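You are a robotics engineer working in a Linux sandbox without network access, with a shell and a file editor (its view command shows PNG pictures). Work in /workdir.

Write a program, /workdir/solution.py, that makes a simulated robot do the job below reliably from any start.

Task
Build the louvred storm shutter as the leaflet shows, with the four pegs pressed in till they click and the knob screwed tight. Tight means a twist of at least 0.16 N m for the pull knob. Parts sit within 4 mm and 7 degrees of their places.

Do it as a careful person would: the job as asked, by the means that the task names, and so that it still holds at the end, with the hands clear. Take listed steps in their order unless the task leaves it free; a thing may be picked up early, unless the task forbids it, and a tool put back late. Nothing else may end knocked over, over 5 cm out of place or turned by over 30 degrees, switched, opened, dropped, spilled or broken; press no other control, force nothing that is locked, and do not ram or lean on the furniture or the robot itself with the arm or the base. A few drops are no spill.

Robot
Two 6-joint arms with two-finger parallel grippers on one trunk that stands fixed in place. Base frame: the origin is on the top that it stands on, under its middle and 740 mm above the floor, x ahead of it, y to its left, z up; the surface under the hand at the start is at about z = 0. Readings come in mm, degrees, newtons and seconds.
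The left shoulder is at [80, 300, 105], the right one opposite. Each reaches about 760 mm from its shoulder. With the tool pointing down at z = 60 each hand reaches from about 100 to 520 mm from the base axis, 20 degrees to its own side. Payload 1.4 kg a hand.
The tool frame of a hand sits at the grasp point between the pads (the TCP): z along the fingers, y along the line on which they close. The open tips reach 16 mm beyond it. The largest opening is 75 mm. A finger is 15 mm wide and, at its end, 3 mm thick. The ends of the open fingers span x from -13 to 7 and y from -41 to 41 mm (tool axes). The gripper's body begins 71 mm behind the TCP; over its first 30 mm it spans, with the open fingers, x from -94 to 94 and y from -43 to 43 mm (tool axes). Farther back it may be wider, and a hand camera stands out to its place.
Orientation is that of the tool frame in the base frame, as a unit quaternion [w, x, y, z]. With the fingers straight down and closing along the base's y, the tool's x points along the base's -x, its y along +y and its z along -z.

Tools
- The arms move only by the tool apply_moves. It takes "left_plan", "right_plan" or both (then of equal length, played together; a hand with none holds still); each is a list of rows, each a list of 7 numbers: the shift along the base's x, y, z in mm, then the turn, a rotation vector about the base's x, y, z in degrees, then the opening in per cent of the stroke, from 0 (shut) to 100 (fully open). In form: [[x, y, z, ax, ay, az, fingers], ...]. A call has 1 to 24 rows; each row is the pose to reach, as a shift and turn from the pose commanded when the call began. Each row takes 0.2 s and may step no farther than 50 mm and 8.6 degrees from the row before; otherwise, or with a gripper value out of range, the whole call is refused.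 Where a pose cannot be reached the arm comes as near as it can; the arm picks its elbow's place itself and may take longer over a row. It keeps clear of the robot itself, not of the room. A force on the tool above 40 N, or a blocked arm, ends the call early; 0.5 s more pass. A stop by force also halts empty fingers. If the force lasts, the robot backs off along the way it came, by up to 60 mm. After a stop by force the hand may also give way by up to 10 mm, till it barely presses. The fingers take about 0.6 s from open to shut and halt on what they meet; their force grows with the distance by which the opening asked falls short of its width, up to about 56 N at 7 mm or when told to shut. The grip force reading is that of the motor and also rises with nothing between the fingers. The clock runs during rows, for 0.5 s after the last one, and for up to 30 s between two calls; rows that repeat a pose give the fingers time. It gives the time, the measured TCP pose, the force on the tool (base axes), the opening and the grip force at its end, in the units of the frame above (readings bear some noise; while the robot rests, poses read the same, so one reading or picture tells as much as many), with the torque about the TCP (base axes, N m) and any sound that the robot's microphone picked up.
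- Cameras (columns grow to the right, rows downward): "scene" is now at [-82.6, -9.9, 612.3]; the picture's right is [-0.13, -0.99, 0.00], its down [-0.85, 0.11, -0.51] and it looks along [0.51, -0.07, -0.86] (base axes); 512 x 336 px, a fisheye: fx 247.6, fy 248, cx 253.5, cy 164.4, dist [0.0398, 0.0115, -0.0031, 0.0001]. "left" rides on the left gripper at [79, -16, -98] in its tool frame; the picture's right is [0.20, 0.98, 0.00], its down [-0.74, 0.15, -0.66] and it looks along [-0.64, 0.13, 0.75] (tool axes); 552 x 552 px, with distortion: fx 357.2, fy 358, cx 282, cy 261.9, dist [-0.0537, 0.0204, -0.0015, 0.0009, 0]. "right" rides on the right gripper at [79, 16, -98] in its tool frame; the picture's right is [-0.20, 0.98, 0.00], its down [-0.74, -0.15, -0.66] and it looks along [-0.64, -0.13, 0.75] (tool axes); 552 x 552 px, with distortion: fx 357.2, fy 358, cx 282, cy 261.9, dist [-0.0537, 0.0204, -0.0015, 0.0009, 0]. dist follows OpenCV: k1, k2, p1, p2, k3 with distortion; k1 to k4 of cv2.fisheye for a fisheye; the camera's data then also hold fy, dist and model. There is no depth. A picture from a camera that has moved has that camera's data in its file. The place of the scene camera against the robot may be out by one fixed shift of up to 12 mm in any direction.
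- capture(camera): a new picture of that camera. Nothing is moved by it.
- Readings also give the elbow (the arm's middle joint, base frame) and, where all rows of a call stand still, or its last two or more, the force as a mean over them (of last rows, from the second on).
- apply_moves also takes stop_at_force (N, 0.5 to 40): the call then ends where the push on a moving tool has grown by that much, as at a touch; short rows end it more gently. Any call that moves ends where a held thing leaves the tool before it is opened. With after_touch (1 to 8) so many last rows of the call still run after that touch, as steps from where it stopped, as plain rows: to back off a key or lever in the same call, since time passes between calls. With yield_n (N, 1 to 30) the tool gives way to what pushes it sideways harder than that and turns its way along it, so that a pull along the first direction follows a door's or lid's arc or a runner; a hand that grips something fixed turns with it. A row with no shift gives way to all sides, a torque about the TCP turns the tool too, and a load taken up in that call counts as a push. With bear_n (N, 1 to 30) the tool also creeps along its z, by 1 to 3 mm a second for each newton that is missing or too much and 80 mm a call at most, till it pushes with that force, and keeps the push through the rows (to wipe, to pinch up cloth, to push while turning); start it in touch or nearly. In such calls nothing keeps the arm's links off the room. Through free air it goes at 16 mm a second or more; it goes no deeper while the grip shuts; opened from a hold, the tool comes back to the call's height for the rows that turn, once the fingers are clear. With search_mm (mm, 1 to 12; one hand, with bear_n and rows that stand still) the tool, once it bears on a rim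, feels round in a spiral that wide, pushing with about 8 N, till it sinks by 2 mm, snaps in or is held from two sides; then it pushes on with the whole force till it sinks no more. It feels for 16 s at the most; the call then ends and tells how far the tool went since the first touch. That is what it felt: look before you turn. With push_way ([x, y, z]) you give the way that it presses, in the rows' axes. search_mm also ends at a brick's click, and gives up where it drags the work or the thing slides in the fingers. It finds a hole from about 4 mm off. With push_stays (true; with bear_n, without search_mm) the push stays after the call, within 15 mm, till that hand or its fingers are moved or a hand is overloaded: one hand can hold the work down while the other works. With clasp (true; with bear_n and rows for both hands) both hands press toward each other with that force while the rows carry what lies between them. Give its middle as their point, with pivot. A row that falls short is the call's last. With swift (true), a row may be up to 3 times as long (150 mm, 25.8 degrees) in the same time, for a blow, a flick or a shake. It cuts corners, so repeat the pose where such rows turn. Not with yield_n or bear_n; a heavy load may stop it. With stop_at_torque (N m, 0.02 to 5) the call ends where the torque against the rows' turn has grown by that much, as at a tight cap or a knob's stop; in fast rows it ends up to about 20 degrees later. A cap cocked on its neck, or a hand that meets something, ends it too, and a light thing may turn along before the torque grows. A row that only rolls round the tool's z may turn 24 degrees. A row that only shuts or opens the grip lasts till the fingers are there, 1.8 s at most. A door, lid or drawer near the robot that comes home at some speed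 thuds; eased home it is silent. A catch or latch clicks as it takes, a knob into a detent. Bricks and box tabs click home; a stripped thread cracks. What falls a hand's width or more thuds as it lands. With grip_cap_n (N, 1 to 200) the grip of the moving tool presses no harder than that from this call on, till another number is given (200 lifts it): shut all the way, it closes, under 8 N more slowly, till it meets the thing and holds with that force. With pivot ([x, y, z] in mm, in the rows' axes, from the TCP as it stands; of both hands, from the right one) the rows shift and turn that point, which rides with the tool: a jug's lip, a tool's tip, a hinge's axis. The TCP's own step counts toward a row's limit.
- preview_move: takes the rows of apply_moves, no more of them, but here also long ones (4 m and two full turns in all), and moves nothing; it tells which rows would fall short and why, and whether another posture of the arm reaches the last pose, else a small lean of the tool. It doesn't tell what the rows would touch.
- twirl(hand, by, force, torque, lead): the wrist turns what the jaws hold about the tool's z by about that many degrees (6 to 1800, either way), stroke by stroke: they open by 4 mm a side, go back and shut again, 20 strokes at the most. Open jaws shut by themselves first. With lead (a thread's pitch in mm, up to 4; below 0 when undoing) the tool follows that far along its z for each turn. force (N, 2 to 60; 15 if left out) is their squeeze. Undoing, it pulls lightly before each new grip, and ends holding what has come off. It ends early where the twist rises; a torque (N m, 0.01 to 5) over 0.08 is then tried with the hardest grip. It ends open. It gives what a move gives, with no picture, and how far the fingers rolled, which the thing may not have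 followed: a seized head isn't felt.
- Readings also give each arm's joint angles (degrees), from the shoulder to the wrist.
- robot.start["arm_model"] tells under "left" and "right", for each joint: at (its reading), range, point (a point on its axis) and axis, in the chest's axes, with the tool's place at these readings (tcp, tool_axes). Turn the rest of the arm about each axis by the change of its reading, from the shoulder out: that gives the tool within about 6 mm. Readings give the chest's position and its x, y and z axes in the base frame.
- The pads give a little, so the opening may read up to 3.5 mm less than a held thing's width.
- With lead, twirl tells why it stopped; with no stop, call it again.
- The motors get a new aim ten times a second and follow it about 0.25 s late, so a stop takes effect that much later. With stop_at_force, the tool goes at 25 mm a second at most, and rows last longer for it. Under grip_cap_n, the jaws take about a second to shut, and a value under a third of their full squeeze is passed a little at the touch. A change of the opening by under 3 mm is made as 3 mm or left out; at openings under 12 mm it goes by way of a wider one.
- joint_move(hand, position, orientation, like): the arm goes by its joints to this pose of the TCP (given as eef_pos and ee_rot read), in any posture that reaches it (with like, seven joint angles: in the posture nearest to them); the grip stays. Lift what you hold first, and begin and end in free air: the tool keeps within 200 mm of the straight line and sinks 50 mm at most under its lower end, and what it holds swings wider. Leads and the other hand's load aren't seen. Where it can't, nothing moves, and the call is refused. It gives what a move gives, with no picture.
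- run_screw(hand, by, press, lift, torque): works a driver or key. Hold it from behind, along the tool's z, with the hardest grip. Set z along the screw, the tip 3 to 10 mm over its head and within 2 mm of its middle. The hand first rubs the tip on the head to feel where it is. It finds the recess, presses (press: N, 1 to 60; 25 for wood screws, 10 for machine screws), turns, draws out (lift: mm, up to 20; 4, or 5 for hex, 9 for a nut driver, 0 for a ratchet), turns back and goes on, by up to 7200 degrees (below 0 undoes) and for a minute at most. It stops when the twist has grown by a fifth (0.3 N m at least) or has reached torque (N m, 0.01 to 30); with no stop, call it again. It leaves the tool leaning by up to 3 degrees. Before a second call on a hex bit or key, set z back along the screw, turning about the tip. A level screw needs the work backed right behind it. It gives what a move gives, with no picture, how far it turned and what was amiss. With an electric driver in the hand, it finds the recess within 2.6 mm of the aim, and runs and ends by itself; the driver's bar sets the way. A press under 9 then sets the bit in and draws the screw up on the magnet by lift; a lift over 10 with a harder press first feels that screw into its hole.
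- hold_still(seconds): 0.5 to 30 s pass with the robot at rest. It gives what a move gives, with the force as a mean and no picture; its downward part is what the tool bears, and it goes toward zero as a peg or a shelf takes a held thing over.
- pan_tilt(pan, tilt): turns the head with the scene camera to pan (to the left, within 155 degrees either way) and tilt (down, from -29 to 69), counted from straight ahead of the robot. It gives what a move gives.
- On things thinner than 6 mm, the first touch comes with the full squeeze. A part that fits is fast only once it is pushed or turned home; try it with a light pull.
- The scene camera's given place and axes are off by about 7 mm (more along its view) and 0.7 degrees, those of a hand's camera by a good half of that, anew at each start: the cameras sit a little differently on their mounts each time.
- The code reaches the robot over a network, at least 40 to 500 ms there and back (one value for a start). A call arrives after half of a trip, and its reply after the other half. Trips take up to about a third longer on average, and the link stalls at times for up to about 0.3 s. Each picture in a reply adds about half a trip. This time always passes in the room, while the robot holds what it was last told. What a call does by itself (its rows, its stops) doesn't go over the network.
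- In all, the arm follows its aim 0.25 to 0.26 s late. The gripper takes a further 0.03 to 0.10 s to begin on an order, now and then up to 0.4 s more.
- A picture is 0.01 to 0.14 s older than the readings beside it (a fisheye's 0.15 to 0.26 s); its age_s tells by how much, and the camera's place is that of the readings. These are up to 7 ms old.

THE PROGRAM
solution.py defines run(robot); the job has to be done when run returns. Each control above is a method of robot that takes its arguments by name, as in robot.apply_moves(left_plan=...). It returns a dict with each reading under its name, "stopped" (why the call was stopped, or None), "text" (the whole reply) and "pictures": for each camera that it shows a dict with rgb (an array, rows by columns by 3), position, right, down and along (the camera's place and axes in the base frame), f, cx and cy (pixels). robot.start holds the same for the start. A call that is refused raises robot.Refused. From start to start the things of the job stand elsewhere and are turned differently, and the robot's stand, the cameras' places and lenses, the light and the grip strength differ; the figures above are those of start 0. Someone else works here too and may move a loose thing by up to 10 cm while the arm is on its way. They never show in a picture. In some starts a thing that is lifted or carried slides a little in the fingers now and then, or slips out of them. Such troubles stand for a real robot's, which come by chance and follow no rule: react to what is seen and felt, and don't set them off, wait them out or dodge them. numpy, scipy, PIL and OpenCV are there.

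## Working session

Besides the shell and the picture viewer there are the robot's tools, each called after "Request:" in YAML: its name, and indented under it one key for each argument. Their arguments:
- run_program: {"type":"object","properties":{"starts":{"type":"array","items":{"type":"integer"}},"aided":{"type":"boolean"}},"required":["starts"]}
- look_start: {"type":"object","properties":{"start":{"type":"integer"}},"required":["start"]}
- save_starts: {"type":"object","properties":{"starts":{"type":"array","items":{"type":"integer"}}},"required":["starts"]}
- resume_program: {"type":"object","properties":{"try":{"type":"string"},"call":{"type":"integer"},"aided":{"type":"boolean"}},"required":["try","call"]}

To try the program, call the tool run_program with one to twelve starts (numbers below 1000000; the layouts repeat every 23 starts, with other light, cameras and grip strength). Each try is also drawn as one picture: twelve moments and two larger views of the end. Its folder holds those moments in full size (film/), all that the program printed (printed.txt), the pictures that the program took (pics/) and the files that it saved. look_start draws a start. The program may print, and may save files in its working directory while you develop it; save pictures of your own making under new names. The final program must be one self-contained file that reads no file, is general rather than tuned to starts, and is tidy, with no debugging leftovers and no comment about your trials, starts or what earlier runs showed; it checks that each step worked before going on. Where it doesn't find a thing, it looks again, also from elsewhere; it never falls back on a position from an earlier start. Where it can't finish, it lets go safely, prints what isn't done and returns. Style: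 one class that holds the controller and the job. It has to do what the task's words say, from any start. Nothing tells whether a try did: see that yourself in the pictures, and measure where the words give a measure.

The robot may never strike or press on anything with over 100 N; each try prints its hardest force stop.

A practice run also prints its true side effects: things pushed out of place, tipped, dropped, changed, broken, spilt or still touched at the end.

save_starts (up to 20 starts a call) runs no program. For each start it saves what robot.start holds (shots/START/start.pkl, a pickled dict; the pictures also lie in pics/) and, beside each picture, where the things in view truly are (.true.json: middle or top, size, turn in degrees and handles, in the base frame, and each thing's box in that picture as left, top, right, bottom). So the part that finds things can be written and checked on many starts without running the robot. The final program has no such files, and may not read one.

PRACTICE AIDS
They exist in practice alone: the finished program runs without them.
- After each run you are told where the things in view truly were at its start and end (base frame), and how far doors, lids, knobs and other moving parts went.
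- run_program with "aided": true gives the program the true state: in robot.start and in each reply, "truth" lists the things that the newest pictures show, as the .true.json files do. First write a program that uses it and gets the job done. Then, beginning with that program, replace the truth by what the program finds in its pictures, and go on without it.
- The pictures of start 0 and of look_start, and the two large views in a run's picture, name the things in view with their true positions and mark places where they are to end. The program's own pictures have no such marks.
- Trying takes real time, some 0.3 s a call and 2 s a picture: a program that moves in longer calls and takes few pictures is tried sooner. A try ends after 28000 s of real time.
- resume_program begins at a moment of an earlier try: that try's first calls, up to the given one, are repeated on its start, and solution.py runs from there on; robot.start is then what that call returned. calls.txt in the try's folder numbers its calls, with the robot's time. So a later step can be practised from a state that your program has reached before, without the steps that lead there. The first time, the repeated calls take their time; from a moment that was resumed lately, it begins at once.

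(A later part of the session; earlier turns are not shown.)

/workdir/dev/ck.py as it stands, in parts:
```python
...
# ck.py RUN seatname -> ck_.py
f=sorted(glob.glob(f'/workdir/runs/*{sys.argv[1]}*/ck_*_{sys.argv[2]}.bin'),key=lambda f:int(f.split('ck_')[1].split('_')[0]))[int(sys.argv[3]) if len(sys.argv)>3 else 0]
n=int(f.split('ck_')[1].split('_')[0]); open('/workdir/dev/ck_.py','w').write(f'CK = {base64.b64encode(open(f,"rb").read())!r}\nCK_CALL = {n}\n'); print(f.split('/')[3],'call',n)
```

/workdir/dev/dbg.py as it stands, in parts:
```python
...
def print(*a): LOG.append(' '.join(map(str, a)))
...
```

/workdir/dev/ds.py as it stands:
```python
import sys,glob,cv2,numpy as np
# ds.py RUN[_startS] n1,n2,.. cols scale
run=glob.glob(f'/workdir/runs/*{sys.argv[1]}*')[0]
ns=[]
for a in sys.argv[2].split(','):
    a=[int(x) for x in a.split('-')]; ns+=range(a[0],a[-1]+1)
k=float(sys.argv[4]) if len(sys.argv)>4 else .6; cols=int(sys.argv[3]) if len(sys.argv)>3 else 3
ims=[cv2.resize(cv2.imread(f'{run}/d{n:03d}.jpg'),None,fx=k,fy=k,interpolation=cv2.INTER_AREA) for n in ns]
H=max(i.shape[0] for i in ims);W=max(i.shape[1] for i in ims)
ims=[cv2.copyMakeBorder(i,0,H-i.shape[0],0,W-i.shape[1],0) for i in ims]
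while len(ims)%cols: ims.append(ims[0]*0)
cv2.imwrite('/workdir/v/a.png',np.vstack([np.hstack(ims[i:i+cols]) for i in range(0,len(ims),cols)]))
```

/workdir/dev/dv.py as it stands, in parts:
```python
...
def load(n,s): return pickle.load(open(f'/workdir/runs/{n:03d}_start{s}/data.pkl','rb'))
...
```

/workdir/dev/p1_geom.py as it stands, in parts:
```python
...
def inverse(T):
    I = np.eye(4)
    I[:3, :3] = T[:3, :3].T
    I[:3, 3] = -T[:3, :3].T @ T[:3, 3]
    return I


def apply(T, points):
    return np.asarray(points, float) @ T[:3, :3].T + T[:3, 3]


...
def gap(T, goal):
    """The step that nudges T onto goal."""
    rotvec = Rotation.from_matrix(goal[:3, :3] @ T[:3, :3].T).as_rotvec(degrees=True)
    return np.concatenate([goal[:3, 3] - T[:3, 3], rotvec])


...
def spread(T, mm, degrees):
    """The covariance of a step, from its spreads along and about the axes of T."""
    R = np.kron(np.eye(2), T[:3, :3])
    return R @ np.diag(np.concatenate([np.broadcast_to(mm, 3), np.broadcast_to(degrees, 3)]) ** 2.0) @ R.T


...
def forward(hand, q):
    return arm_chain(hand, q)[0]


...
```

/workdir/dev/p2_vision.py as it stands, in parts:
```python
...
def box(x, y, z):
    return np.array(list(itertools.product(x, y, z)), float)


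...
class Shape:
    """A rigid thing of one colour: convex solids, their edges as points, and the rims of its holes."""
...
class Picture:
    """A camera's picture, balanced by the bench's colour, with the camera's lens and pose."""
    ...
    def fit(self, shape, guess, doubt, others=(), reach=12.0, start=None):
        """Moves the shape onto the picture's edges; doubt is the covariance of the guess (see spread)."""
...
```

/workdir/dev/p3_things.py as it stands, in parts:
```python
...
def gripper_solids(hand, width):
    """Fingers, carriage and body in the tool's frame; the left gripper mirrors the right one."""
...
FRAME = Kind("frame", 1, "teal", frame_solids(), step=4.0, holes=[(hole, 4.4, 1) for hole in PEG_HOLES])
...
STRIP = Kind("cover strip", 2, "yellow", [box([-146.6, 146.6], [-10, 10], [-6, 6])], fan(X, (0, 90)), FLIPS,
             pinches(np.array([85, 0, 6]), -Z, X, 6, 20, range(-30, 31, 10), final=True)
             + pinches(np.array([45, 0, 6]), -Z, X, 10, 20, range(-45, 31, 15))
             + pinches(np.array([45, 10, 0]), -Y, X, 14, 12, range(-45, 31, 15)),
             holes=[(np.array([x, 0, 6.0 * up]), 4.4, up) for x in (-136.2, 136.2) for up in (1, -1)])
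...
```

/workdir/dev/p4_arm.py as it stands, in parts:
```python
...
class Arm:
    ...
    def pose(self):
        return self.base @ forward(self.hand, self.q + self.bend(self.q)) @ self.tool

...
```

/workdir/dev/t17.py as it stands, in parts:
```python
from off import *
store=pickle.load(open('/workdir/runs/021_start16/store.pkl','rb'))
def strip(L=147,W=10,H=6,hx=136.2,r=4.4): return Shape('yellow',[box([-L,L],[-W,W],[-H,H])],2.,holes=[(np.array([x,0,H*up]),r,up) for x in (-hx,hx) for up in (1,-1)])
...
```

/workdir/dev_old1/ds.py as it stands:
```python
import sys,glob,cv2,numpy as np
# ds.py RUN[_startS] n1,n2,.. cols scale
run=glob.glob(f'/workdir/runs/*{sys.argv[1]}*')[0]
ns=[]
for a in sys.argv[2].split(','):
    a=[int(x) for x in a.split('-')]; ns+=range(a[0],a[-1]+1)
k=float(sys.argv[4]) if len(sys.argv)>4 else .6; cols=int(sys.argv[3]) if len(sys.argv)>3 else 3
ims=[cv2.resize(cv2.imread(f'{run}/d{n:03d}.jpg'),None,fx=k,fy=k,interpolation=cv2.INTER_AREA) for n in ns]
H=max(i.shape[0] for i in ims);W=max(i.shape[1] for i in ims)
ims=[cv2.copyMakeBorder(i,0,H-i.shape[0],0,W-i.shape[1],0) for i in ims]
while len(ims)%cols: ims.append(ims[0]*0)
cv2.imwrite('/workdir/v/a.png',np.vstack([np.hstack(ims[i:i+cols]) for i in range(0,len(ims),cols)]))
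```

```bash
cd /workdir/runs/022_start16; cut -c1-150 log.txt | sed -n '8,200p' | grep -v 'frame ok' | sed 's/  */ /g'
```

```text
cover strip 1 t90 call28
 look_at [ 312. -226. 6.] cover strip
 forget cover strip [ 312. -226. 6.]
 #8 r cover strip ok n263 0.76/0.9 x25 d [-9.8 0.4 1.8 -0.7 0.1 0. ] 1.3s
 look_at [ 302. -170. 6.] cover strip
 forget cover strip [ 302. -170. 6.]
 #9 r peg block ok n140 0.95/0.8 x9 d [-1.7 -0.8 2.3 -0.8 0.2 -0.9] 0.2s
 #9 r cover strip ok n294 0.90/0.9 x25 d [-14. 1.7 2.5 -0.2 0.6 0.3] 1.4s
 plan @[ 295. -167.]>R1>@[410. 95.] t110 0.0s
 #10 r cover strip ok n198 0.77/0.9 x15 d [-2. 2.2 0.2 -0.7 0.1 -0.3] 0.9s
 #11 r cover strip ok n161 0.75/0.8 x6 d [ 0.2 0.8 0.6 -0.5 0. -0.1] 0.3s
 #12 r cover strip* ok n143 0.92/0.9 x1 d [ 0.3 -0.2 -0.5 0. -0.2 -0.2] 0.1s
 plan @[ 293. -166.]>Rh>@[410. 95.] t129 0.0s
 #13 r cover strip* ok n149 0.96/1.0 x1 d [ 0.1 -0.3 -0.5 -0.3 -0. -0.1] 0.0s
 miss 18.4 [ 0.66 1.97 -16.12 0.8 -0.51 0.11]
 #14 r cover strip* ok n144 0.94/0.8 x1 d [-0. -0.1 -0.1 -0.1 0. -0. ] 0.0s
 miss 1.3 [-0.59 0.63 0.03 0.31 -0.08 0.05]
 #15 r cover strip* ok n145 0.94/0.8 x1 d [-0. -0. -0.1 -0.1 -0. -0. ] 0.0s
 miss 11.0 [ -0.51 -0.47 -10.84 -0.05 0.12 -0.02]
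 #16 r cover strip* ok n136 0.88/0.6 x1 d [-0. -0. 0. -0.1 -0. -0. ] 0.0s
 miss 1.7 [ 0.19 0.65 1.18 0.11 -0.13 -0.06]
 short 0.5
 lowered [-0. 1.11 5.6 0.35 0. -0. ]
 #17 r cover strip* ok n139 0.90/0.6 x1 d [-0. -0.3 -0.1 0. 0. 0. ] 0.0s
 now [ 0.36 1.09 6.35 0.36 -0.06 -0.02]
 lowered [-1.86 0.32 -2.62 -0.01 0.38 -0.02]
 #18 r cover strip* ok n147 0.95/0.8 x1 d [ 0. 0.2 -0.1 0.1 -0. 0. ] 0.0s
 miss 3.7 [ 2.08 -0.52 2.56 -0.09 -0.41 0.03]
 #19 r cover strip* ok n137 0.88/0.6 x1 d [-0. 0.1 0. -0.1 -0. -0. ] 0.0s
 miss 1.7 [-1.18 -0.23 -0.41 0.05 0.22 0.16]
 short 0.5
 lowered [ 0.74 -0.74 10.72 0.56 -0.67 -0.16]
 #20 r cover strip* ok n138 0.90/0.6 x1 d [-0. -0. -0.3 -0.2 -0. 0. ] 0.0s
 now [ 0.72 -0.12 11.71 0.44 -0.8 -0.12]
 lowered [-0.18 -0.38 -0.96 0.05 -0.18 -0.02]
 #21 r cover strip* ok n140 0.91/0.7 x1 d [-0. -0. -0.1 -0. -0. 0. ] 0.0s
 miss 1.9 [0.48 0.47 1.73 0.03 0.16 0.01]
 short 0.5
 lowered [ 0.25 0.97 5.03 0.47 -0.17 -0.04]
 #22 r cover strip* ok n138 0.90/0.6 x1 d [-0.1 -0.3 0.1 0.1 0.1 0.1] 0.0s
 now [ 0.12 0.46 5.62 0.61 -0.08 0.03]
 lowered [ 0.07 -0.61 -0.29 0.33 0.11 -0.06]
SETBACK the cover strip does not go down between the rails
cover strip 1 t220 call99
 plan @[409. 93.]>Rh>@[410. 95.] t220 0.0s
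 #23 r cover strip* ok n145 0.94/0.8 x1 d [-0. 0.6 -0.2 0.1 -0. 0. ] 0.0s
 miss 20.0 [ -1.42 0.91 -19.81 0.06 -0.13 0.23]
 #24 r cover strip* ok n149 0.96/0.9 x1 d [-0. -0.1 0.1 -0.1 -0. 0. ] 0.0s
 miss 2.9 [ 0.68 -0.72 -2.48 -0.02 0.15 -0.12]
 #25 r cover strip* ok n145 0.94/0.8 x1 d [-0. -0.1 0. -0. -0. 0. ] 0.0s
 miss 10.6 [ 0.35 0.76 -10.12 0.16 -0. -0.14]
 #26 r cover strip* ok n141 0.92/0.8 x1 d [-0. -0.1 -0. -0.1 0. -0. ] 0.0s
 miss 1.2 [-0.83 0.19 -0.28 0.05 0.14 -0.11]
 short 0.5
 lowered [ 0.38 -0.6 10.7 0.51 -0.68 -0.19]
 #27 r cover strip* ok n139 0.90/0.7 x1 d [-0. -0. -0.1 -0.1 -0. 0. ] 0.0s
 now [ 1.03 -1.07 11.58 0.47 -0.77 -0.22]
 lowered [ 1.04 -1.4 -1.38 -0.06 -0.17 -0.09]
 #28 r cover strip* ok n144 0.94/0.8 x1 d [ 0. -0. -0.1 -0. -0. -0. ] 0.0s
 miss 2.2 [-0.4 1.29 1.51 0.04 0.11 0.07]
 #29 r cover strip* ok n144 0.94/0.8 x1 d [-0. 0. -0. -0. -0. 0.] 0.0s
 miss 0.7 [-0.04 0.38 -0.25 0.12 0.09 -0.07]
 short 0.5
 lowered [ 0.74 0.19 10.92 0.51 -0.86 0.08]
 #30 r cover strip* ok n138 0.90/0.6 x1 d [ 0. -0. -0.5 -0.4 -0. -0. ] 0.1s
 now [ 0.81 -0.02 10.69 0.07 -0.86 0.03]
 lowered [-1.34 0.94 -0.76 0.15 0.03 0.07]
 #31 r cover strip* ok n141 0.92/0.8 x1 d [ 0. 0. -0.1 0. -0.1 0. ] 0.0s
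 miss 1.6 [ 1.22 -0.82 0.28 -0.22 0.02 -0.06]
 short 0.5
 lowered [-0.45 2.7 4.65 0.73 0.09 0.09]
 #32 r cover strip* ok n135 0.88/0.6 x1 d [-0. -0.3 0. 0. 0.1 0. ] 0.0s
 now [0.16 2.11 5.28 0.77 0.12 0.02]
 #33 r cover strip ok n162 0.84/0.5 x12 d [ 0.6 13.4 1.1 0.1 2.8 -0. ] 0.6s
 seated [ 0.7 13.39 1.09 0.13 2.8 -0. ]
cover strip 2 t287 call147
 plan @[ 292. -220.]>R2>@[231. 94.] t287 0.0s
 #34 r cover strip ok n150 0.82/0.9 x1 d [-0. 0.7 -0.2 1.1 0.2 -0. ] 0.1s
 #35 r cover strip ok n162 0.87/0.9 x1 d [ 0. 0.6 0.4 0.7 -0. 0. ] 0.1s
 #36 r cover strip* ok n143 0.92/0.9 x1 d [ 0.6 -0.2 1.1 -0.1 -0.6 -0.1] 0.1s
 plan @[ 291. -219.]>Rh>@[231. 94.] t313 0.0s
 #37 r cover strip* ok n141 0.93/0.9 x1 d [-0.2 -0.2 0.3 -0.1 -0. 0.1] 0.0s
 miss 21.8 [ -2.2 4.59 -19.6 0.66 -0.01 0.39]
 #38 r cover strip* ok n143 0.94/0.9 x1 d [-0.1 -0.1 0. -0.1 -0.1 0.1] 0.0s
 miss 2.1 [ 1.52 0.34 -0.11 0.01 0.14 -0.21]
 #39 r cover strip* ok n142 0.93/0.9 x1 d [-0.2 -0.1 0.1 -0.1 -0. 0.1] 0.0s
 miss 10.7 [ -0.85 -0.25 -10.29 0.13 -0.07 0.07]
 #40 r cover strip* ok n134 0.88/0.9 x1 d [-0.1 -0.1 0. -0. -0.1 0. ] 0.0s
 miss 0.4 [ 0.04 -0.05 -0.31 0. 0.06 -0.09]
 short 3.0
 lowered [ 1.5 4.64 4.18 0.93 -0.64 -0.04]
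 #41 r cover strip* ok n141 0.92/0.8 x1 d [-0.1 0.1 0.2 0.3 -0.1 0.1] 0.0s
 now [ 1.81 4.54 7.55 1.26 -0.77 0.02]
 #42 r cover strip ok n144 0.75/0.2 x17 d [ 2.9 0.3 0.7 0.1 2. -0.3] 0.9s
 seated [ 2.8 0.26 0.69 0.09 1.96 -0.32]
peg 1 t356 call189
 look_at [ 268. -404. 8.] peg
 #43 r frame NO n0 0.00/0.0 x1 d [0. 0. 0. 0. 0. 0.] 0.0s
 forget peg [ 268. -404. 8.]
 #43 r peg block ok n78 0.57/0.6 x5 d [-0.4 -0.4 -0.5 0.5 0.1 -0.2] 0.2s
 #43 r peg ok n73 0.86/1.0 x1 d [ 0.4 -0.4 0.6 -0.3 1.8 1.5] 0.0s
 look_at [ 440. -302. 8.] peg
 #44 r frame NO n0 0.00/0.0 x1 d [0. 0. 0. 0. 0. 0.] 0.0s
 forget peg [ 440. -302. 8.]
 forget peg [ 498. -280. 8.]
 #44 r peg ok n71 0.81/0.8 x8 d [-0.8 0.2 0.2 -1.1 -3.3 -3.4] 0.2s
 #44 r peg ok n67 0.82/0.9 x6 d [-0.5 0.5 0.6 -0.7 -1. -0.7] 0.1s
 look_at [ 474. -100. 8.] peg
 #45 r frame NO n33 0.39/0.2 x2 d [ 0.1 0.5 0.3 0. -0. 0. ] 0.1s
 forget peg [ 474. -100. 8.]
 #45 r peg ok n75 0.89/1.0 x1 d [-0.2 0.7 0.1 0.5 0.1 -2.4] 0.0s
 plan @[ 441. -304.]>R0>@[409. 231.] t381 0.1s
 #46 r peg ok n67 0.74/0.8 x7 d [-0.8 -0.1 -0. 0.2 -1. -0.3] 0.3s
 #47 r peg ok n53 0.67/0.7 x3 d [ 0.2 0.4 -0.1 0. 0.1 0.2] 0.1s
SETBACK the right hand closed to 33.9 mm on a part of 16 mm
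peg 1 t415 call212
 look_at [ 441. -303. 8.] peg
 #48 r frame NO n13 1.00/0.0 x1 d [-0.1 -0.4 -0.7 -0.1 0.1 -0. ] 0.0s
 #48 r peg ok n68 0.76/0.7 x7 d [-1.8 -0.9 -0.3 0. -0. -0.6] 0.2s
 forget peg [ 441. -303. 8.]
 #48 r peg ok n68 0.79/0.9 x9 d [ 0.1 -0.7 0.4 -2.8 4.7 1.9] 0.3s
 plan @[ 432. -311.]>R0>@[409. 231.] t418 0.1s
 #49 r peg ok n65 0.72/0.8 x7 d [-0.7 1. -0.1 -1. 2.8 -0.1] 0.2s
 #50 r peg ok n54 0.68/0.7 x3 d [ 0.2 0.1 0. -0.1 0.3 -0. ] 0.1s
SETBACK the right hand closed to 34.4 mm on a part of 16 mm
 ~~~~~~~~~~^^^^^^
 File "solution.py", line 1540, in fetch
 self.pick(chain[1][0], part, chain[1][1])
 ~~~~~~~~~^^^^^^^^^^^^^^^^^^^^^^^^^^^^^^^^
 File "solution.py", line 1483, in pick
 self.close_on(arm, part, grasp)
 ~~~~~~~~~~~~~^^^^^^^^^^^^^^^^^^
 File "solution.py", line 1447, in close_on
 raise Setback(f"the {arm.hand} hand closed to {arm.width:.1f} mm on a part of {grasp.width:.0f} mm")
<run_path>.Setback: the right hand closed to 34.4 mm on a part of 16 mm

END t 444.1
```

```bash
cd /workdir/dev; python ds.py 022 17,20,33,41,42,47 3 0.85
```

```text
(no output)
```

View /workdir/v/a.png

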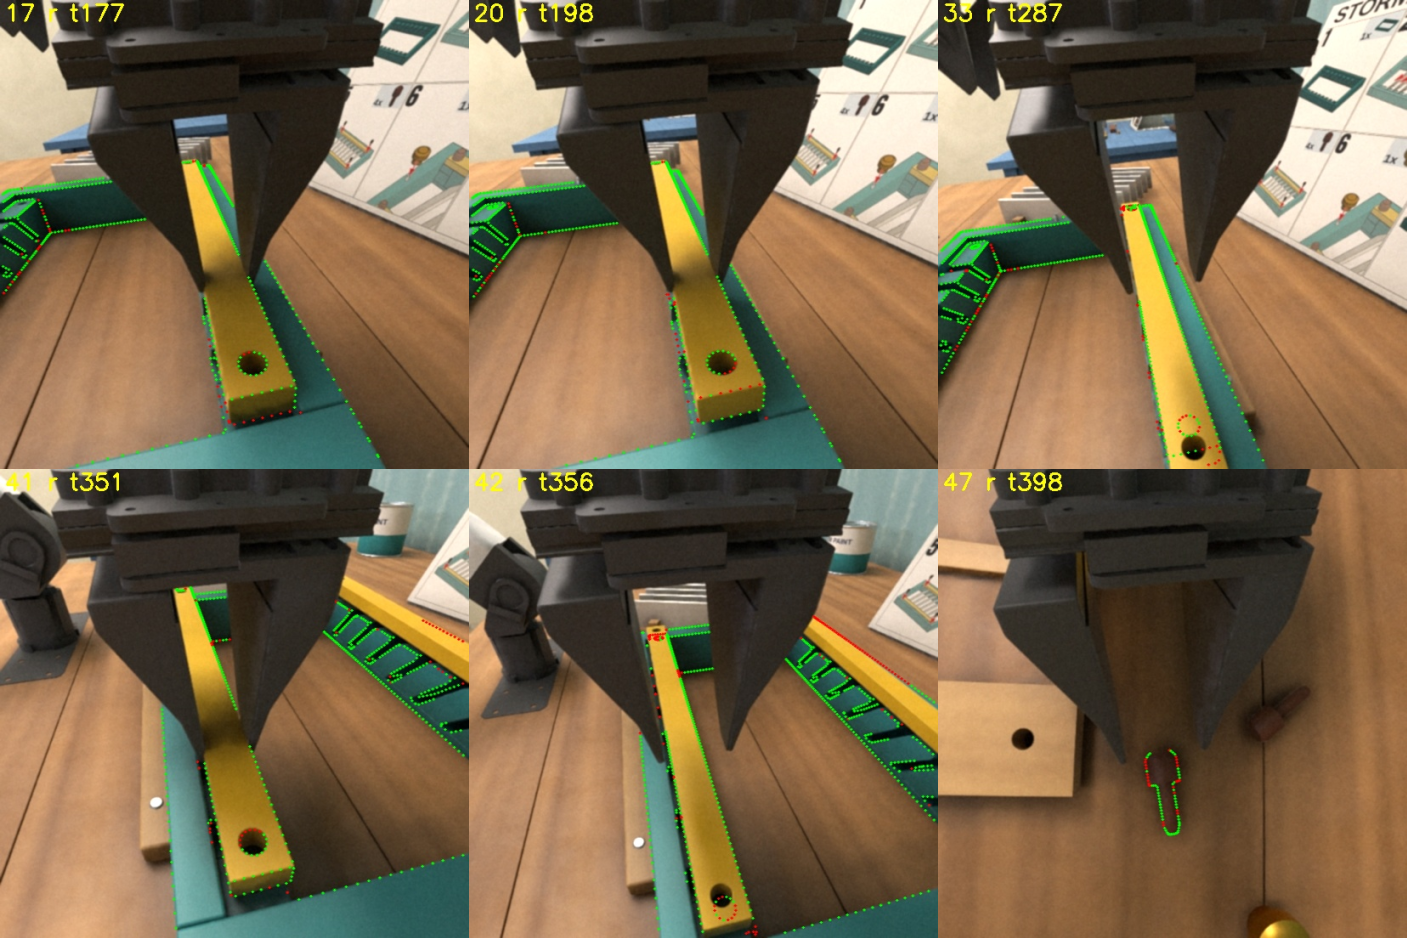

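```bash
cd /workdir/runs/022_start16; awk -F'[t ]' '($2>170 && $2<200) || ($2>345 && $2<352) || ($2>394 && $2<415)' moves.txt | cut -c1-170 | sed 's/  */ /g'
```

```text
t170.1 r rows2 q[ 38.4 39.8 61. 69.3 74. -51.6] lead[-0.3 -1.9 -1. -1.2 -1. -0.6] p[410.8 4.9 76.5] F[1.1, 2.6, -2.1] w19.0 
t171.4 r rows2 q[ 38.7 39.7 61. 69.3 74. -51.8] lead[ 0.2 -1.9 -1.1 -1.2 -1. -0.5] p[411.3 4.6 77.3] F[0.0, 0.4, -3.1] w19.0 
t172.8 r rows2 q[ 38.8 39.7 61. 69.2 74. -51.7] lead[ 0.4 -1.9 -1.2 -1.1 -1. 0.6] p[411.1 5.5 77.3] F[1.8, 0.6, -2.7] w19.0 
t174.2 r rows2 q[ 38.9 39.7 61. 69.3 74. -51.6] lead[ 0.4 -1.9 -1.2 1. -1. 0.6] p[410.6 6.2 77.3] F[1.5, 0.7, -3.6] w19.0 
t177.1 r rows10 q[ 38.9 39.5 63. 67.2 73.8 -51.5] lead[ 0.4 -1.8 1.5 -2. -0.8 0.5] p[410.7 7. 70.5] F[7.4, 3.9, 2.9] w19.0 
t180.1 r rows6 q[ 39. 39.8 61.5 69.1 74. -51.4] lead[ 0.3 1.2 -1.7 1.2 1. 0.4] p[408.9 6.7 75.4] F[-7.6, -6.9, -3.8] w19.0 
t182.3 r rows2 q[ 38.7 40.1 60.4 69.9 74.2 -51.5] lead[-0.3 1.1 -0.9 0.7 1.1 -0.6] p[409.3 7.1 78.1] F[-8.0, -5.2, -3.1] w19.0 
t183.8 r rows3 q[ 38.6 39.8 60.9 69.6 74.4 -51.6] lead[-0.4 -1.8 0.4 -1.3 0.9 -0.7] p[409.6 5.5 77.4] F[5.6, 5.3, 0.5] w19.0 
t185.4 r rows3 q[ 38.6 39.9 60.7 69.4 74.2 -51.8] lead[-0.4 -1.9 -0.9 -1.2 -1. -0.5] p[410.7 6.4 77.3] F[-0.5, 1.2, -3.2] w19.0 
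t186.7 r rows2 q[ 38.6 39.9 60.7 69.4 74.2 -51.7] lead[-0.4 -2. -0.9 -1.2 -1. 0.6] p[410.7 6.4 77.3] F[-0.1, 1.0, -2.2] w19.0 
t188.0 r rows2 q[ 38.6 39.9 60.6 69.4 74.2 -51.4] lead[-0.4 -2. -0.8 -1.2 -1. 0.4] p[410.8 6.6 77.8] F[0.1, 0.0, -3.2] w19.0 
t189.4 r rows2 q[ 38.6 39.7 60.8 69.2 74.2 -51.5] lead[-0.4 -1.9 0.4 -1. -1. -0.6] p[411.1 6.9 78.8] F[6.8, 6.1, 0.6] w19.0 
t191.6 r rows2 q[ 38.5 39.7 60.9 69.2 74.1 -51.6] lead[-0.3 -1.9 0.5 -1. -1.2 -0.7] p[411.6 5.7 78.1] F[6.3, 6.9, 2.1] w19.0 
t193.0 r rows2 q[ 38.5 39.7 60.9 69.2 74.1 -51.6] lead[-0.3 -1.9 0.5 -1. -1.2 -0.7] p[411.6 5.7 78.1] F[6.9, 5.5, 1.8] w19.0 
t194.3 r rows2 q[ 38.5 39.7 60.9 69.2 74.1 -51.6] lead[-0.3 -1.9 0.6 -1. -1.3 -0.7] p[411.6 5.7 78.1] F[7.5, 6.0, 1.8] w19.0 
t195.7 r rows2 q[ 38.5 39.7 60.9 69.3 74. -51.6] lead[-0.3 -1.9 0.6 -1.1 -1.2 -0.7] p[411.1 5.7 78.1] F[5.4, 4.4, 0.7] w19.0 
t198.2 r rows8 q[ 38.8 38.4 63.8 66.8 74. -51.6] lead[ 0.1 -0.8 0.9 -1.7 -1.2 -0.7] p[411. 5.1 75.4] F[4.5, 3.3, 2.8] w19.0 
t345.6 r rows2 q[ 60.8 19. 92.4 63.4 85.3 -30.7] lead[ 0.6 0.7 -1. 1. 0.8 0.8] p[232.6 6.6 76.1] F[-2.7, -5.6, -1.7] w19.3 
t347.1 r rows3 q[ 60.8 18.8 92.6 63.2 85.2 -30.7] lead[ 0.6 -1.5 0.7 -1.3 0.9 0.8] p[232.3 6.6 76.1] F[3.2, 4.4, 1.7] w19.3 
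t350.8 r rows10 q[ 61. 19.1 94.1 60.4 85.3 -30.4] lead[ 0.4 1.2 1.1 -0.7 0.8 0.5] p[233.5 10.7 68.3] F[0.5, -0.2, 3.8] w19.3 
t395.8 r rows50 q[ 24.9 32.8 90. 70.8 125. -74.8] lead[ 0.5 1. 0.7 1.1 1.1 -0.7] p[ 433.5 -266. 63.9] F[-1.5, -2.3, 0.8] w34.2 
t398.4 r rows4 q[ 22. 33.4 95.4 62.6 125.3 -78.3] lead[-0.4 1.4 0.6 -0.9 1.4 -0.5] p[ 437. -283.3 37.2] F[0.2, 1.6, 2.1] w34.2 
t401.1 r rows5 q[ 20.6 34.1 97.5 58.8 125.8 -81.6] lead[-1.3 2. 1.8 -3.2 1.4 0.2] p[ 440.7 -293.1 24.9] F[1.8, 5.9, 12.0] w34.2 
t402.4 r rows2 q[ 20.5 34.1 97.5 58.7 125.8 -81.5] lead[-1.5 2.2 2. -3.3 1.4 1.3] p[ 441. -293.6 24.9] F[2.1, 6.4, 11.9] w34.2 
t403.8 r rows2 q[ 20.4 34.1 97.5 58.7 125.8 -81.5] lead[-1.5 2.4 2.3 -3.5 1.4 1.6] p[ 441. -294.3 24.9] F[1.3, 6.9, 13.0] w34.2 
t405.1 r rows2 q[ 20.3 34.1 97.6 58.6 125.8 -81.4] lead[-1.4 2.5 2.4 -3.6 1.4 1.7] p[ 440.8 -295.1 24.5] F[3.2, 6.4, 14.3] w34.2 
t406.4 r rows2 q[ 20.2 34.1 97.6 58.6 125.8 -81.4] lead[-1.3 2.5 2.6 -3.9 1.4 2. ] p[ 440.8 -295.7 24.5] F[2.3, 5.4, 14.5] w34.2 
t407.8 r rows2 q[ 20.2 34. 97.7 58.5 125.9 -81.3] lead[-1.3 2.6 2.7 -4. 1.3 2.1] p[ 440.7 -295.9 24.9] F[1.3, 7.3, 14.2] w34.2 
t409.1 r rows2 q[ 20.2 34. 97.8 58.5 126. -81.1] lead[-1.3 2.6 2.6 -4.2 1.2 2.1] p[ 440.2 -296.3 24.8] F[2.9, 4.5, 14.5] w34.2 
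t410.9 r rows4 q[ 20.3 33.6 97.9 59.2 128.1 -81.1] lead[-0.1 0.2 -0.3 -0.7 -2.1 0. ] p[ 440.1 -299.9 32.1] F[-2.0, -0.4, 0.8] w0.0 
t412.6 r rows4 q[ 20.4 33.6 97.9 59.2 127.9 -81.2] lead[-0.1 -0.2 -0.2 0. 0.2 0.1] p[ 440. -298.8 31.6] F[0.4, 0.8, 0.0] w33.9 
```

```bash
cd /workdir; f=$(ls shots/16/pics/*true.json shots/16/*true.json 2>/dev/null | head -3); echo $f; python - <<'E'
import json,glob
seen=set()
for f in glob.glob('/workdir/shots/*/**/*true.json',recursive=True):
    d=json.load(open(f)); d=d if isinstance(d,list) else d.get('things',d)
    for t in d:
        if t['name'] not in seen: seen.add(t['name']); print({k:v for k,v in t.items() if k!='box'})
E
```

```text
shots/16/pics/000_left.true.json shots/16/pics/000_right.true.json shots/16/pics/000_scene.true.json
{'name': 'louvre slat', 'centre': [350.0, 198.0, 29.0], 'size': [6.0, 197.0, 41.0], 'yaw': -84.0, 'tilt': 0, 'foot_top_z': [8.0, 49.0]}
{'name': 'cover strip', 'centre': [520.0, -281.0, 6.0], 'size': [294.0, 20.0, 12.0], 'yaw': -82.0, 'tilt': 0, 'foot_top_z': [0.0, 12.0]}
{'name': 'shutter peg', 'centre': [84.0, -520.0, 8.0], 'size': [16.0, 16.0, 41.0], 'yaw': 175.0, 'tilt': 90, 'foot_top_z': [0.0, 16.0]}
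{'name': 'shutter frame', 'centre': [313.0, -260.0, 30.0], 'size': [340.0, 230.0, 59.0], 'yaw': -90.0, 'tilt': 0, 'foot_top_z': [0.0, 59.0]}
{'name': 'slat holder', 'centre': [360.0, 105.0, 11.0], 'size': [222.0, 140.0, 22.0], 'yaw': -84.0, 'tilt': 0, 'foot_top_z': [0.0, 22.0]}
{'name': 'bead rest', 'centre': [361.0, -518.0, 7.0], 'size': [100.0, 196.0, 14.0], 'yaw': -91.0, 'tilt': 0, 'foot_top_z': [0.0, 14.0]}
{'name': 'leaflet', 'centre': [687.0, -260.0, 133.0], 'size': [420.0, 193.0, 265.0], 'yaw': -91.0, 'tilt': 0, 'foot_top_z': [0.0, 265.0]}
{'name': 'pull knob', 'centre': [545.0, -146.0, 14.0], 'size': [28.0, 28.0, 28.0], 'yaw': -29.0, 'tilt': 0, 'foot_top_z': [0.0, 28.0]}
{'name': 'peg block', 'centre': [271.0, -239.0, 11.0], 'size': [50.0, 190.0, 22.0], 'yaw': -86.0, 'tilt': 0, 'foot_top_z': [0.0, 22.0]}
{'name': 'paint tin', 'centre': [738.0, 290.0, 53.0], 'size': [104.0, 104.0, 105.0], 'yaw': -80.0, 'tilt': 0, 'foot_top_z': [0.0, 105.0]}
```

```bash
cd /workdir/dev; cat > zo.py <<'E'
import sys,glob,cv2,numpy as np,pickle
# zo.py RUN n1,n2 cx cy half scale cols : zoom of raw pictures (as displayed upside down)
run=glob.glob(f'/workdir/runs/*{sys.argv[1]}*')[0]; st={e['n']:e for e in pickle.load(open(run+'/store.pkl','rb'))}
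cx,cy,h=map(int,sys.argv[3:6]); k=float(sys.argv[6]); ims=[]
for n in map(int,sys.argv[2].split(',')):
    im=np.clip((st[n]['data']['rgb'][::-1,::-1,::-1]/255.)**.75*300,0,255).astype(np.uint8); im=cv2.copyMakeBorder(im,200,200,200,200,0)[200+cy-h:200+cy+h,200+cx-h:200+cx+h]
    im=cv2.resize(im,None,fx=k,fy=k,interpolation=cv2.INTER_CUBIC); cv2.putText(im,str(n),(5,24),0,.8,(0,255,255),2); ims.append(im)
c=int(sys.argv[7]) if len(sys.argv)>7 else 3
while len(ims)%c: ims.append(ims[0]*0)
cv2.imwrite('/workdir/v/a.png',np.vstack([np.hstack(ims[i:i+c]) for i in range(0,len(ims),c)]))
E
python zo.py 022 16,17,20,22,27,30 300 440 110 1.8
```

```text
(no output)
```

View /workdir/v/a.png

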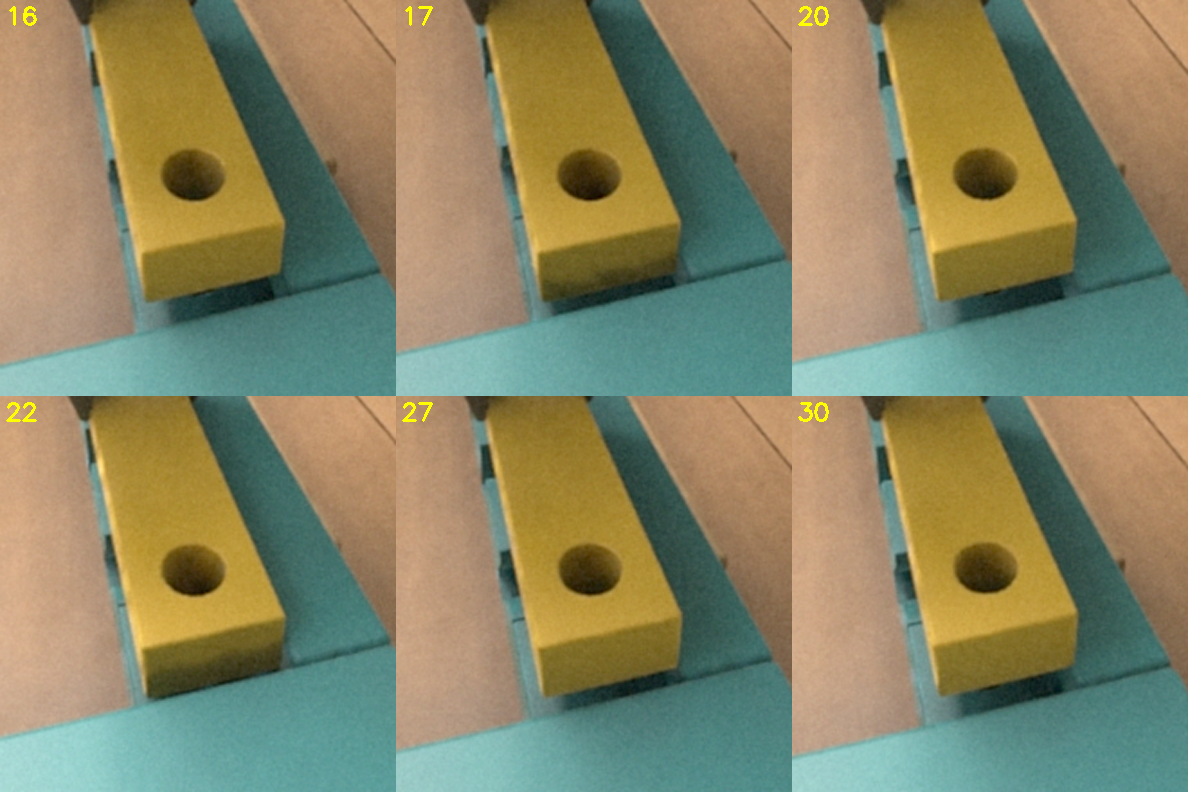

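```bash
cd /workdir/dev; cat > t18.py <<'E'
from off import *
store=pickle.load(open('/workdir/runs/022_start16/store.pkl','rb'))
def strip(L=147,W=10,H=6,hx=136.2,r=4.4): return Shape('yellow',[box([-L,L],[-W,W],[-H,H])],1.5,holes=[(np.array([x,0,H*up]),r,up) for x in (-hx,hx) for up in (1,-1)])
cases=[]
for e in store:
    if e['n'] not in (17,20,22,27,30,32,41): continue
    m=[m for m in e['meas'] if m['name']=='cover strip'][0]; fr=[m for m in e['meas'] if m['name']=='frame'][0]
    p=Picture(e['data'],m['cam'],e['balance']); oth=[(Shape('dark',gripper_solids(e['hand'],round(e['width'])),2.),p.pose@inverse(inverse(e['tool'])@e['pose']))]
    F=p.fit(FRAME,fr['fit'],spread(fr['fit'],5,2),oth+[(STRIP,m['fit'])],4); print(e['n'],'frame free fit',gap(fr['fit'],F.pose),F.share)
    cases.append((e['n'],p,oth,m['fit'],F.pose))
for k in (dict(L=146.6),dict(W=10.2,H=6.1,r=4.5),dict(W=10.3,H=6.0,r=4.5),dict(W=10.3,H=6.2,r=4.55)):
    S=strip(**k); print(k)
    for n,p,oth,G,F in cases:
        D=spread(G,[5,5,5],[3,2,2]); f=p.fit(S,G,D,oth,6); f=p.fit(S,f.pose,D,oth,4)
        T=inverse(F)@f.pose; T=max(T@STRIP.turns,key=lambda T:T[1,0]+T[2,2]); H=k.get('H',6); L=k.get('L',147)
        print('  ',n,round(f.share,2),'near',apply(T,[-L,0,-H]),'far',apply(T,[L,0,-H]))
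E
python t18.py
```

```text
17 frame free fit [ 0.01  0.09 -0.08  0.04  0.03  0.04] 0.9202453987730062
20 frame free fit [-0.   -0.03 -0.01  0.    0.03  0.  ] 0.9171270718232044
22 frame free fit [ 0.    0.03 -0.02  0.01 -0.01 -0.  ] 0.9186746987951807
27 frame free fit [-0.02  0.1  -0.07  0.01  0.01 -0.01] 0.9209039548022598
30 frame free fit [ 0.02  0.06 -0.05  0.03 -0.02  0.02] 0.9265536723163842
32 frame free fit [ 0.    0.04 -0.02  0.03 -0.05  0.01] 0.9240121580547113
41 frame free fit [-0.05 -0.18  0.1  -0.13  0.03  0.03] 0.6004140786749482
{'L': 146.6}
   17 0.92 near [  89.55 -144.6    45.95] far [ 89.51 148.59  48.7 ]
   20 0.92 near [  91.07 -144.19   48.39] far [ 90.64 148.96  53.98]
   22 0.88 near [  91.04 -142.49   40.75] far [ 89.58 150.62  48.07]
   27 0.93 near [  89.95 -146.98   50.82] far [ 90.64 146.2   54.25]
   30 0.91 near [  91.69 -143.98   47.97] far [ 90.47 149.19  51.77]
   32 0.91 near [  91.1  -140.83   40.17] far [ 89.78 152.27  47.99]
   41 0.92 near [ -87.28 -141.91   45.68] far [-87.28 151.21  52.62]
{'W': 10.2, 'H': 6.1, 'r': 4.5}
   17 0.93 near [  89.79 -144.06   44.93] far [ 89.58 149.92  48.2 ]
   20 0.92 near [  90.59 -144.3    48.42] far [ 90.27 149.65  53.67]
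   22 0.89 near [  89.77 -144.83   43.71] far [ 89.22 149.14  48.16]
   27 0.96 near [  90.26 -146.19   49.57] far [ 90.72 147.78  53.73]
   30 0.91 near [  90.78 -144.74   48.98] far [ 89.91 149.25  51.63]
   32 0.9 near [  89.78 -143.16   43.03] far [ 89.34 150.79  48.07]
   41 0.94 near [ -86.9  -140.96   43.31] far [-87.43 152.9   52.17]
{'W': 10.3, 'H': 6.0, 'r': 4.5}
   17 0.92 near [  89.98 -143.2    43.96] far [ 89.45 150.76  48.23]
   20 0.92 near [  90.31 -144.56   48.9 ] far [ 90.04 149.4   53.93]
   22 0.9 near [  89.92 -144.16   43.  ] far [ 89.12 149.79  48.22]
   27 0.93 near [  90.44 -145.57   48.67] far [ 90.59 148.39  53.76]
   30 0.94 near [  90.74 -144.87   49.25] far [ 89.91 149.11  51.84]
   32 0.93 near [  89.95 -142.38   42.2 ] far [ 89.23 151.56  48.13]
   41 0.93 near [ -86.75 -140.66   42.79] far [-87.45 153.19  52.3 ]
{'W': 10.3, 'H': 6.2, 'r': 4.55}
   17 0.92 near [  89.96 -143.36   43.77] far [ 89.51 150.61  47.84]
   20 0.93 near [  90.51 -144.08   47.99] far [ 90.11 149.87  53.45]
   22 0.87 near [  89.95 -144.07   42.48] far [ 89.12 149.89  47.81]
   27 0.97 near [  90.44 -145.67   48.7 ] far [ 90.7  148.29  53.44]
   30 0.93 near [  90.84 -144.35   48.3 ] far [ 89.84 149.64  51.35]
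   32 0.89 near [  89.96 -142.38   41.81] far [ 89.25 151.56  47.73]
   41 0.93 near [ -86.72 -140.63   42.43] far [-87.45 153.22  52.06]
```

```bash
cd /workdir/runs/022_start16; head -1 log.txt | cut -c1-600; ls film; cd /workdir/dev; python ds.py 022 43,44,46,48,49,50 3 0.7
```

```text
  survey [('leaflet', [599.0, 119.0]), ('frame', [321.0, 94.0]), ('cover strip', [302.0, -170.0]), ('cover strip', [312.0, -226.0]), ('peg', [440.0, -302.0]), ('peg', [498.0, -280.0]), ('peg', [268.0, -404.0]), ('peg', [474.0, -100.0]), ('knob', [504.0, -390.0]), ('peg block', [304.0, -292.0]), ('rack of slats', [334.0, 440.0])]
00_0s.png
01_21s.png
02_48s.png
03_79s.png
04_110s.png
05_135s.png
06_170s.png
07_201s.png
08_251s.png
09_313s.png
10_376s.png
11_444s.png
```

View /workdir/v/a.png

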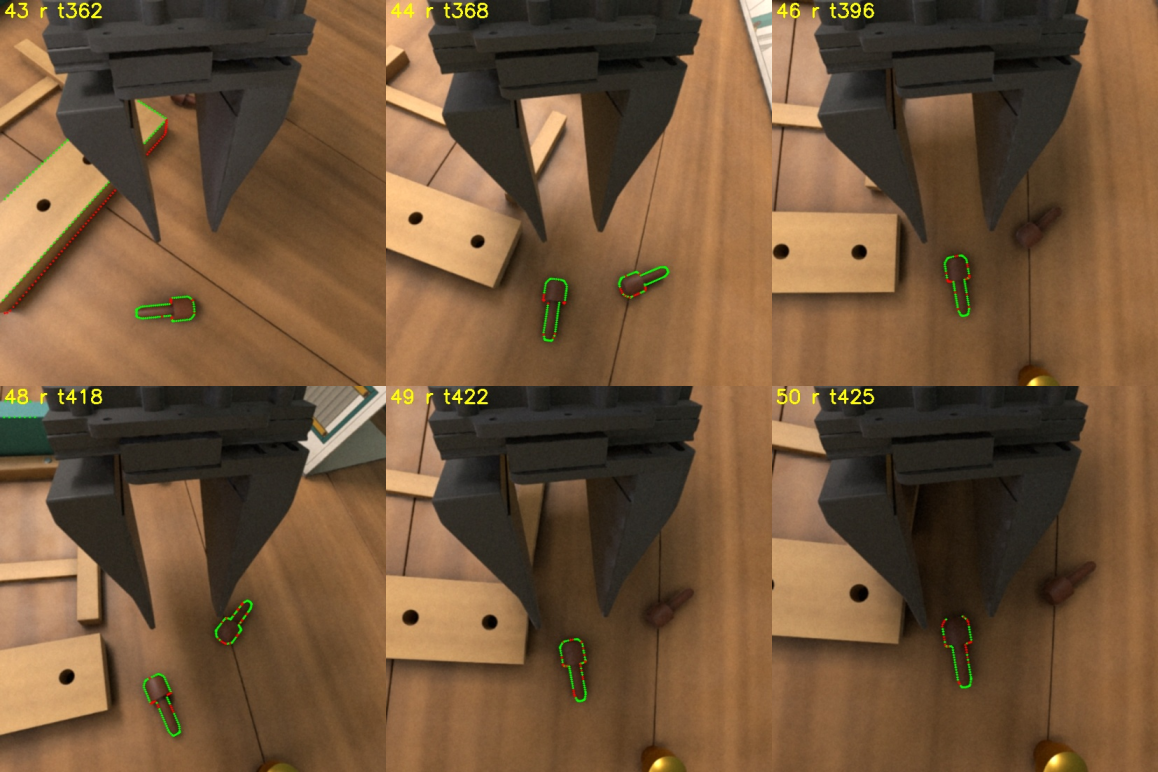

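View /workdir/runs/022_start16/film.png

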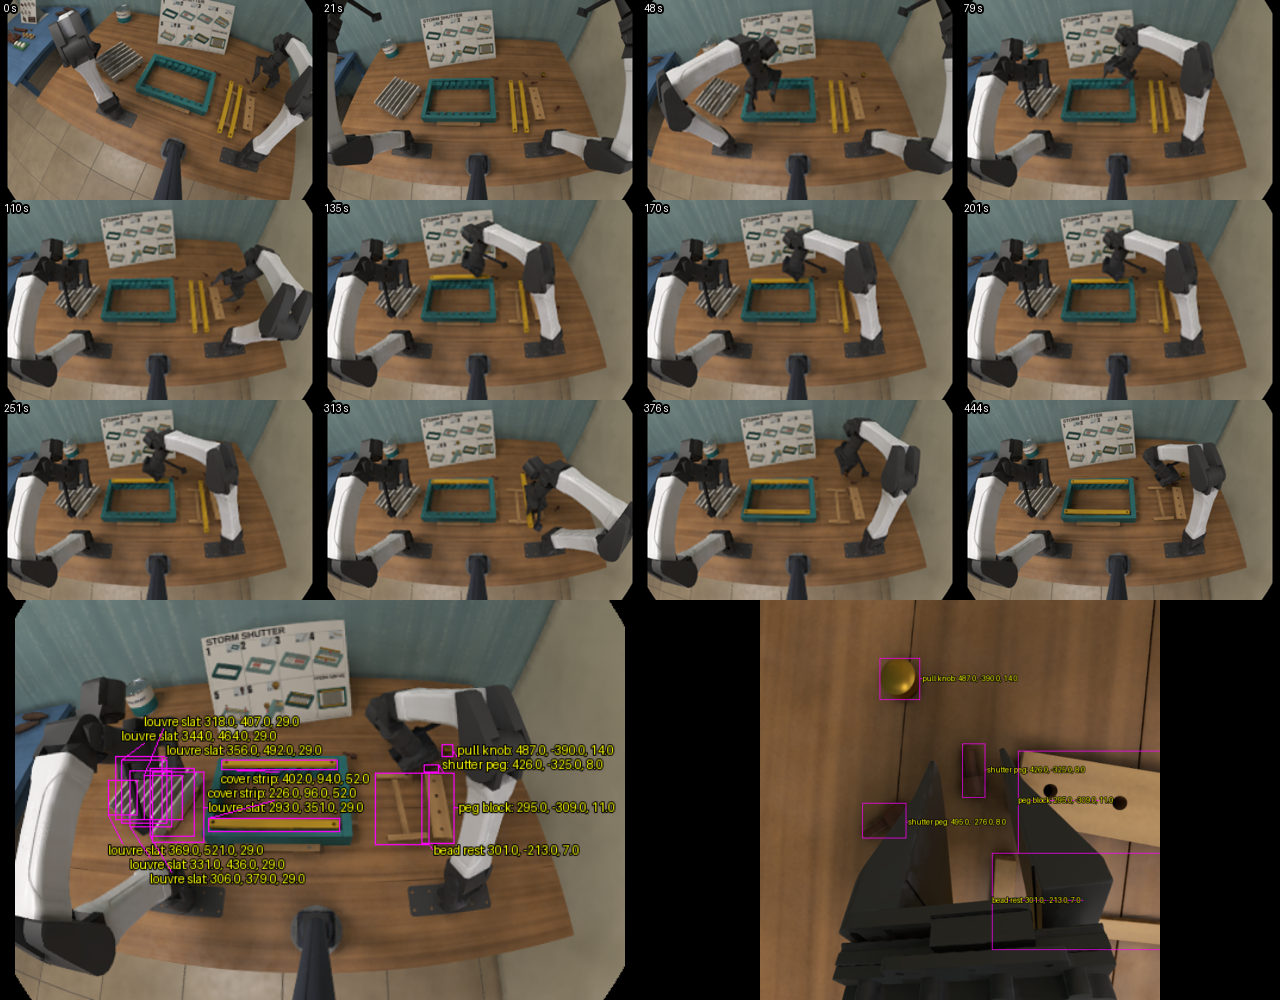

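```bash
cd /workdir/runs/022_start16; grep -A14 -E '^t: (398.4|401.1|409.1|412.6)' texts.txt | grep -E '^t:|right_(eef|ee|wr|tor)' | tr '\n' ' ' | sed 's/t: /\nt: /g'; echo; awk -F'[t ]' '($2>420 && $2<445)' moves.txt | cut -c1-170 | sed 's/  */ /g'; cd /workdir/dev; python - <<'E'
from off import *
st=pickle.load(open('/workdir/runs/022_start16/store.pkl','rb'))
for e in st:
    if e['n'] in (42,43,44,45,46,47,48,49,50): print(e['n'],gap(forward('right',e['q']),e['tool']), e['tool'][:3,3])
E
```

```text
t: 398.4 right_eef_pos: [432.2, -291.0, 39.3] right_ee_ro
t: [0.225, 0.748, -0.584, 0.222] right_wrist_force: [0.2, 1.6, 2.1] right_torque: [0.04, 0.09, -0.07] 
t: 401.1 right_eef_pos: [435.8, -300.5, 26.5] right_ee_ro
t: [0.229, 0.755, -0.573, 0.22] right_wrist_force: [1.8, 5.9, 12.0] right_torque: [1.18, 0.52, -0.12] 
t: 409.1 right_eef_pos: [435.2, -303.9, 26.7] right_ee_ro
t: [0.229, 0.75, -0.579, 0.222] right_wrist_force: [2.9, 4.5, 14.5] right_torque: [1.68, 0.75, -0.04] 
t: 412.6 right_eef_pos: [435.0, -306.6, 33.5] right_ee_ro
t: [0.24, 0.749, -0.572, 0.234] right_wrist_force: [0.4, 0.8, 0.0] right_torque: [-0.05, -0.02, -0.02] 
t422.4 r rows7 q[ 25. 28.7 98.1 64.9 126.2 -77.6] lead[ 0.5 -1.7 0.7 -1. 1.3 -0.6] p[ 421.7 -274. 58. ] F[6.2, 2.8, -1.4] w33.9 
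t425.3 r rows5 q[ 22.4 30.2 102.8 56.7 127.5 -81. ] lead[-0.6 1.1 0.9 -1.2 0.9 -0.8] p[ 426.9 -290. 32.7] F[-0.1, 1.2, 3.4] w33.9 
t428.2 r rows6 q[ 20.6 30.3 104.2 53.8 129.6 -84.5] lead[-1.4 2.4 2.1 -4.1 -3.4 -0.4] p[ 432.9 -304.2 31.5] F[0.3, 6.3, 11.5] w34.2 
t429.7 r rows3 q[ 20.6 30.3 104.3 53.7 129.7 -84.3] lead[-1.6 2.6 2.3 -4.2 -3.9 1.8] p[ 432.7 -304.5 31.4] F[-0.4, 5.5, 14.0] w33.9 
t431.3 r rows3 q[ 20.6 30.3 104.3 53.6 129.9 -84.1] lead[-1.6 2.8 2.5 -4.3 -4.3 1.8] p[ 433. -304.7 31.8] F[-0.1, 5.8, 14.5] w33.9 
t432.8 r rows3 q[ 20.5 30.4 104.3 53.5 130. -83.7] lead[-1.6 2.7 2.5 -4.4 -4.6 1.4] p[ 433. -305.5 31.4] F[-1.9, 5.3, 13.4] w33.9 
t434.6 r rows4 q[ 20.5 30.4 104.4 53.4 130. -84.4] lead[-1.6 2.7 2.4 -4.3 -4.8 -0.2] p[ 433.2 -305.5 31.1] F[-0.9, 6.4, 13.8] w33.9 
t436.3 r rows4 q[ 20.4 30.4 104.4 53.3 130.1 -84. ] lead[-1.5 2.7 2.4 -4.2 -5.1 1.6] p[ 433.3 -306.3 31.3] F[0.8, 4.9, 13.6] w33.9 
t437.9 r rows3 q[ 20.4 30.3 104.5 53.2 130.1 -84. ] lead[-1.5 2.8 2.3 -4.1 -5.3 1.6] p[ 433.2 -306.3 31.5] F[1.0, 6.2, 14.3] w33.9 
t439.6 r rows4 q[ 20.4 30.2 104.9 54.5 131.2 -84. ] lead[ 0. -0.1 -0.6 -1.3 -1.1 0. ] p[ 428.7 -310.1 33.9] F[-3.0, -0.5, 0.6] w7.3 
t441.3 r rows4 q[ 20.4 30.2 104.9 54.5 131.3 -84. ] lead[ 0. -0.2 -0.2 0. -0.1 0. ] p[ 428.8 -310.2 34.1] F[-0.8, -1.1, -0.8] w34.4 
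t444.1 r rows9 q[ 20.3 25.3 99.8 64.2 131.3 -84.2] lead[ 0.1 -1.5 -1.3 1.5 -0.1 -0.3] p[ 428.8 -310.4 83.2] F[0.0, 0.5, -3.4] w34.4 
42 [-1.02 13.78 -1.35  2.71 -1.1  -1.62] [233.76  10.62 109.92]
43 [ 9.    4.09 -3.68 -0.12 -4.59 -1.54] [ 316.44 -382.69   83.97]
44 [ 6.39  5.65  3.7   2.04 -3.66 -1.61] [ 430.4  -270.     86.48]
45 [ 8.15  4.67  0.92  0.03 -2.62 -1.21] [ 475.58 -141.48   81.4 ]
46 [ 4.36  6.2  -2.76  2.2  -4.36 -1.63] [ 433.5  -265.96   63.92]
47 [ 4.67  7.86 -2.05  2.03 -4.32 -1.24] [ 437.05 -283.26   37.17]
48 [ 6.49  8.23 -0.86  1.52 -4.04 -1.3 ] [ 450.31 -271.16   83.39]
49 [ 4.13  5.87 -2.75  2.19 -4.15 -1.59] [ 421.71 -274.02   57.99]
50 [ 4.67  7.5  -1.55  2.15 -4.34 -1.18] [ 426.93 -289.98   32.65]
```

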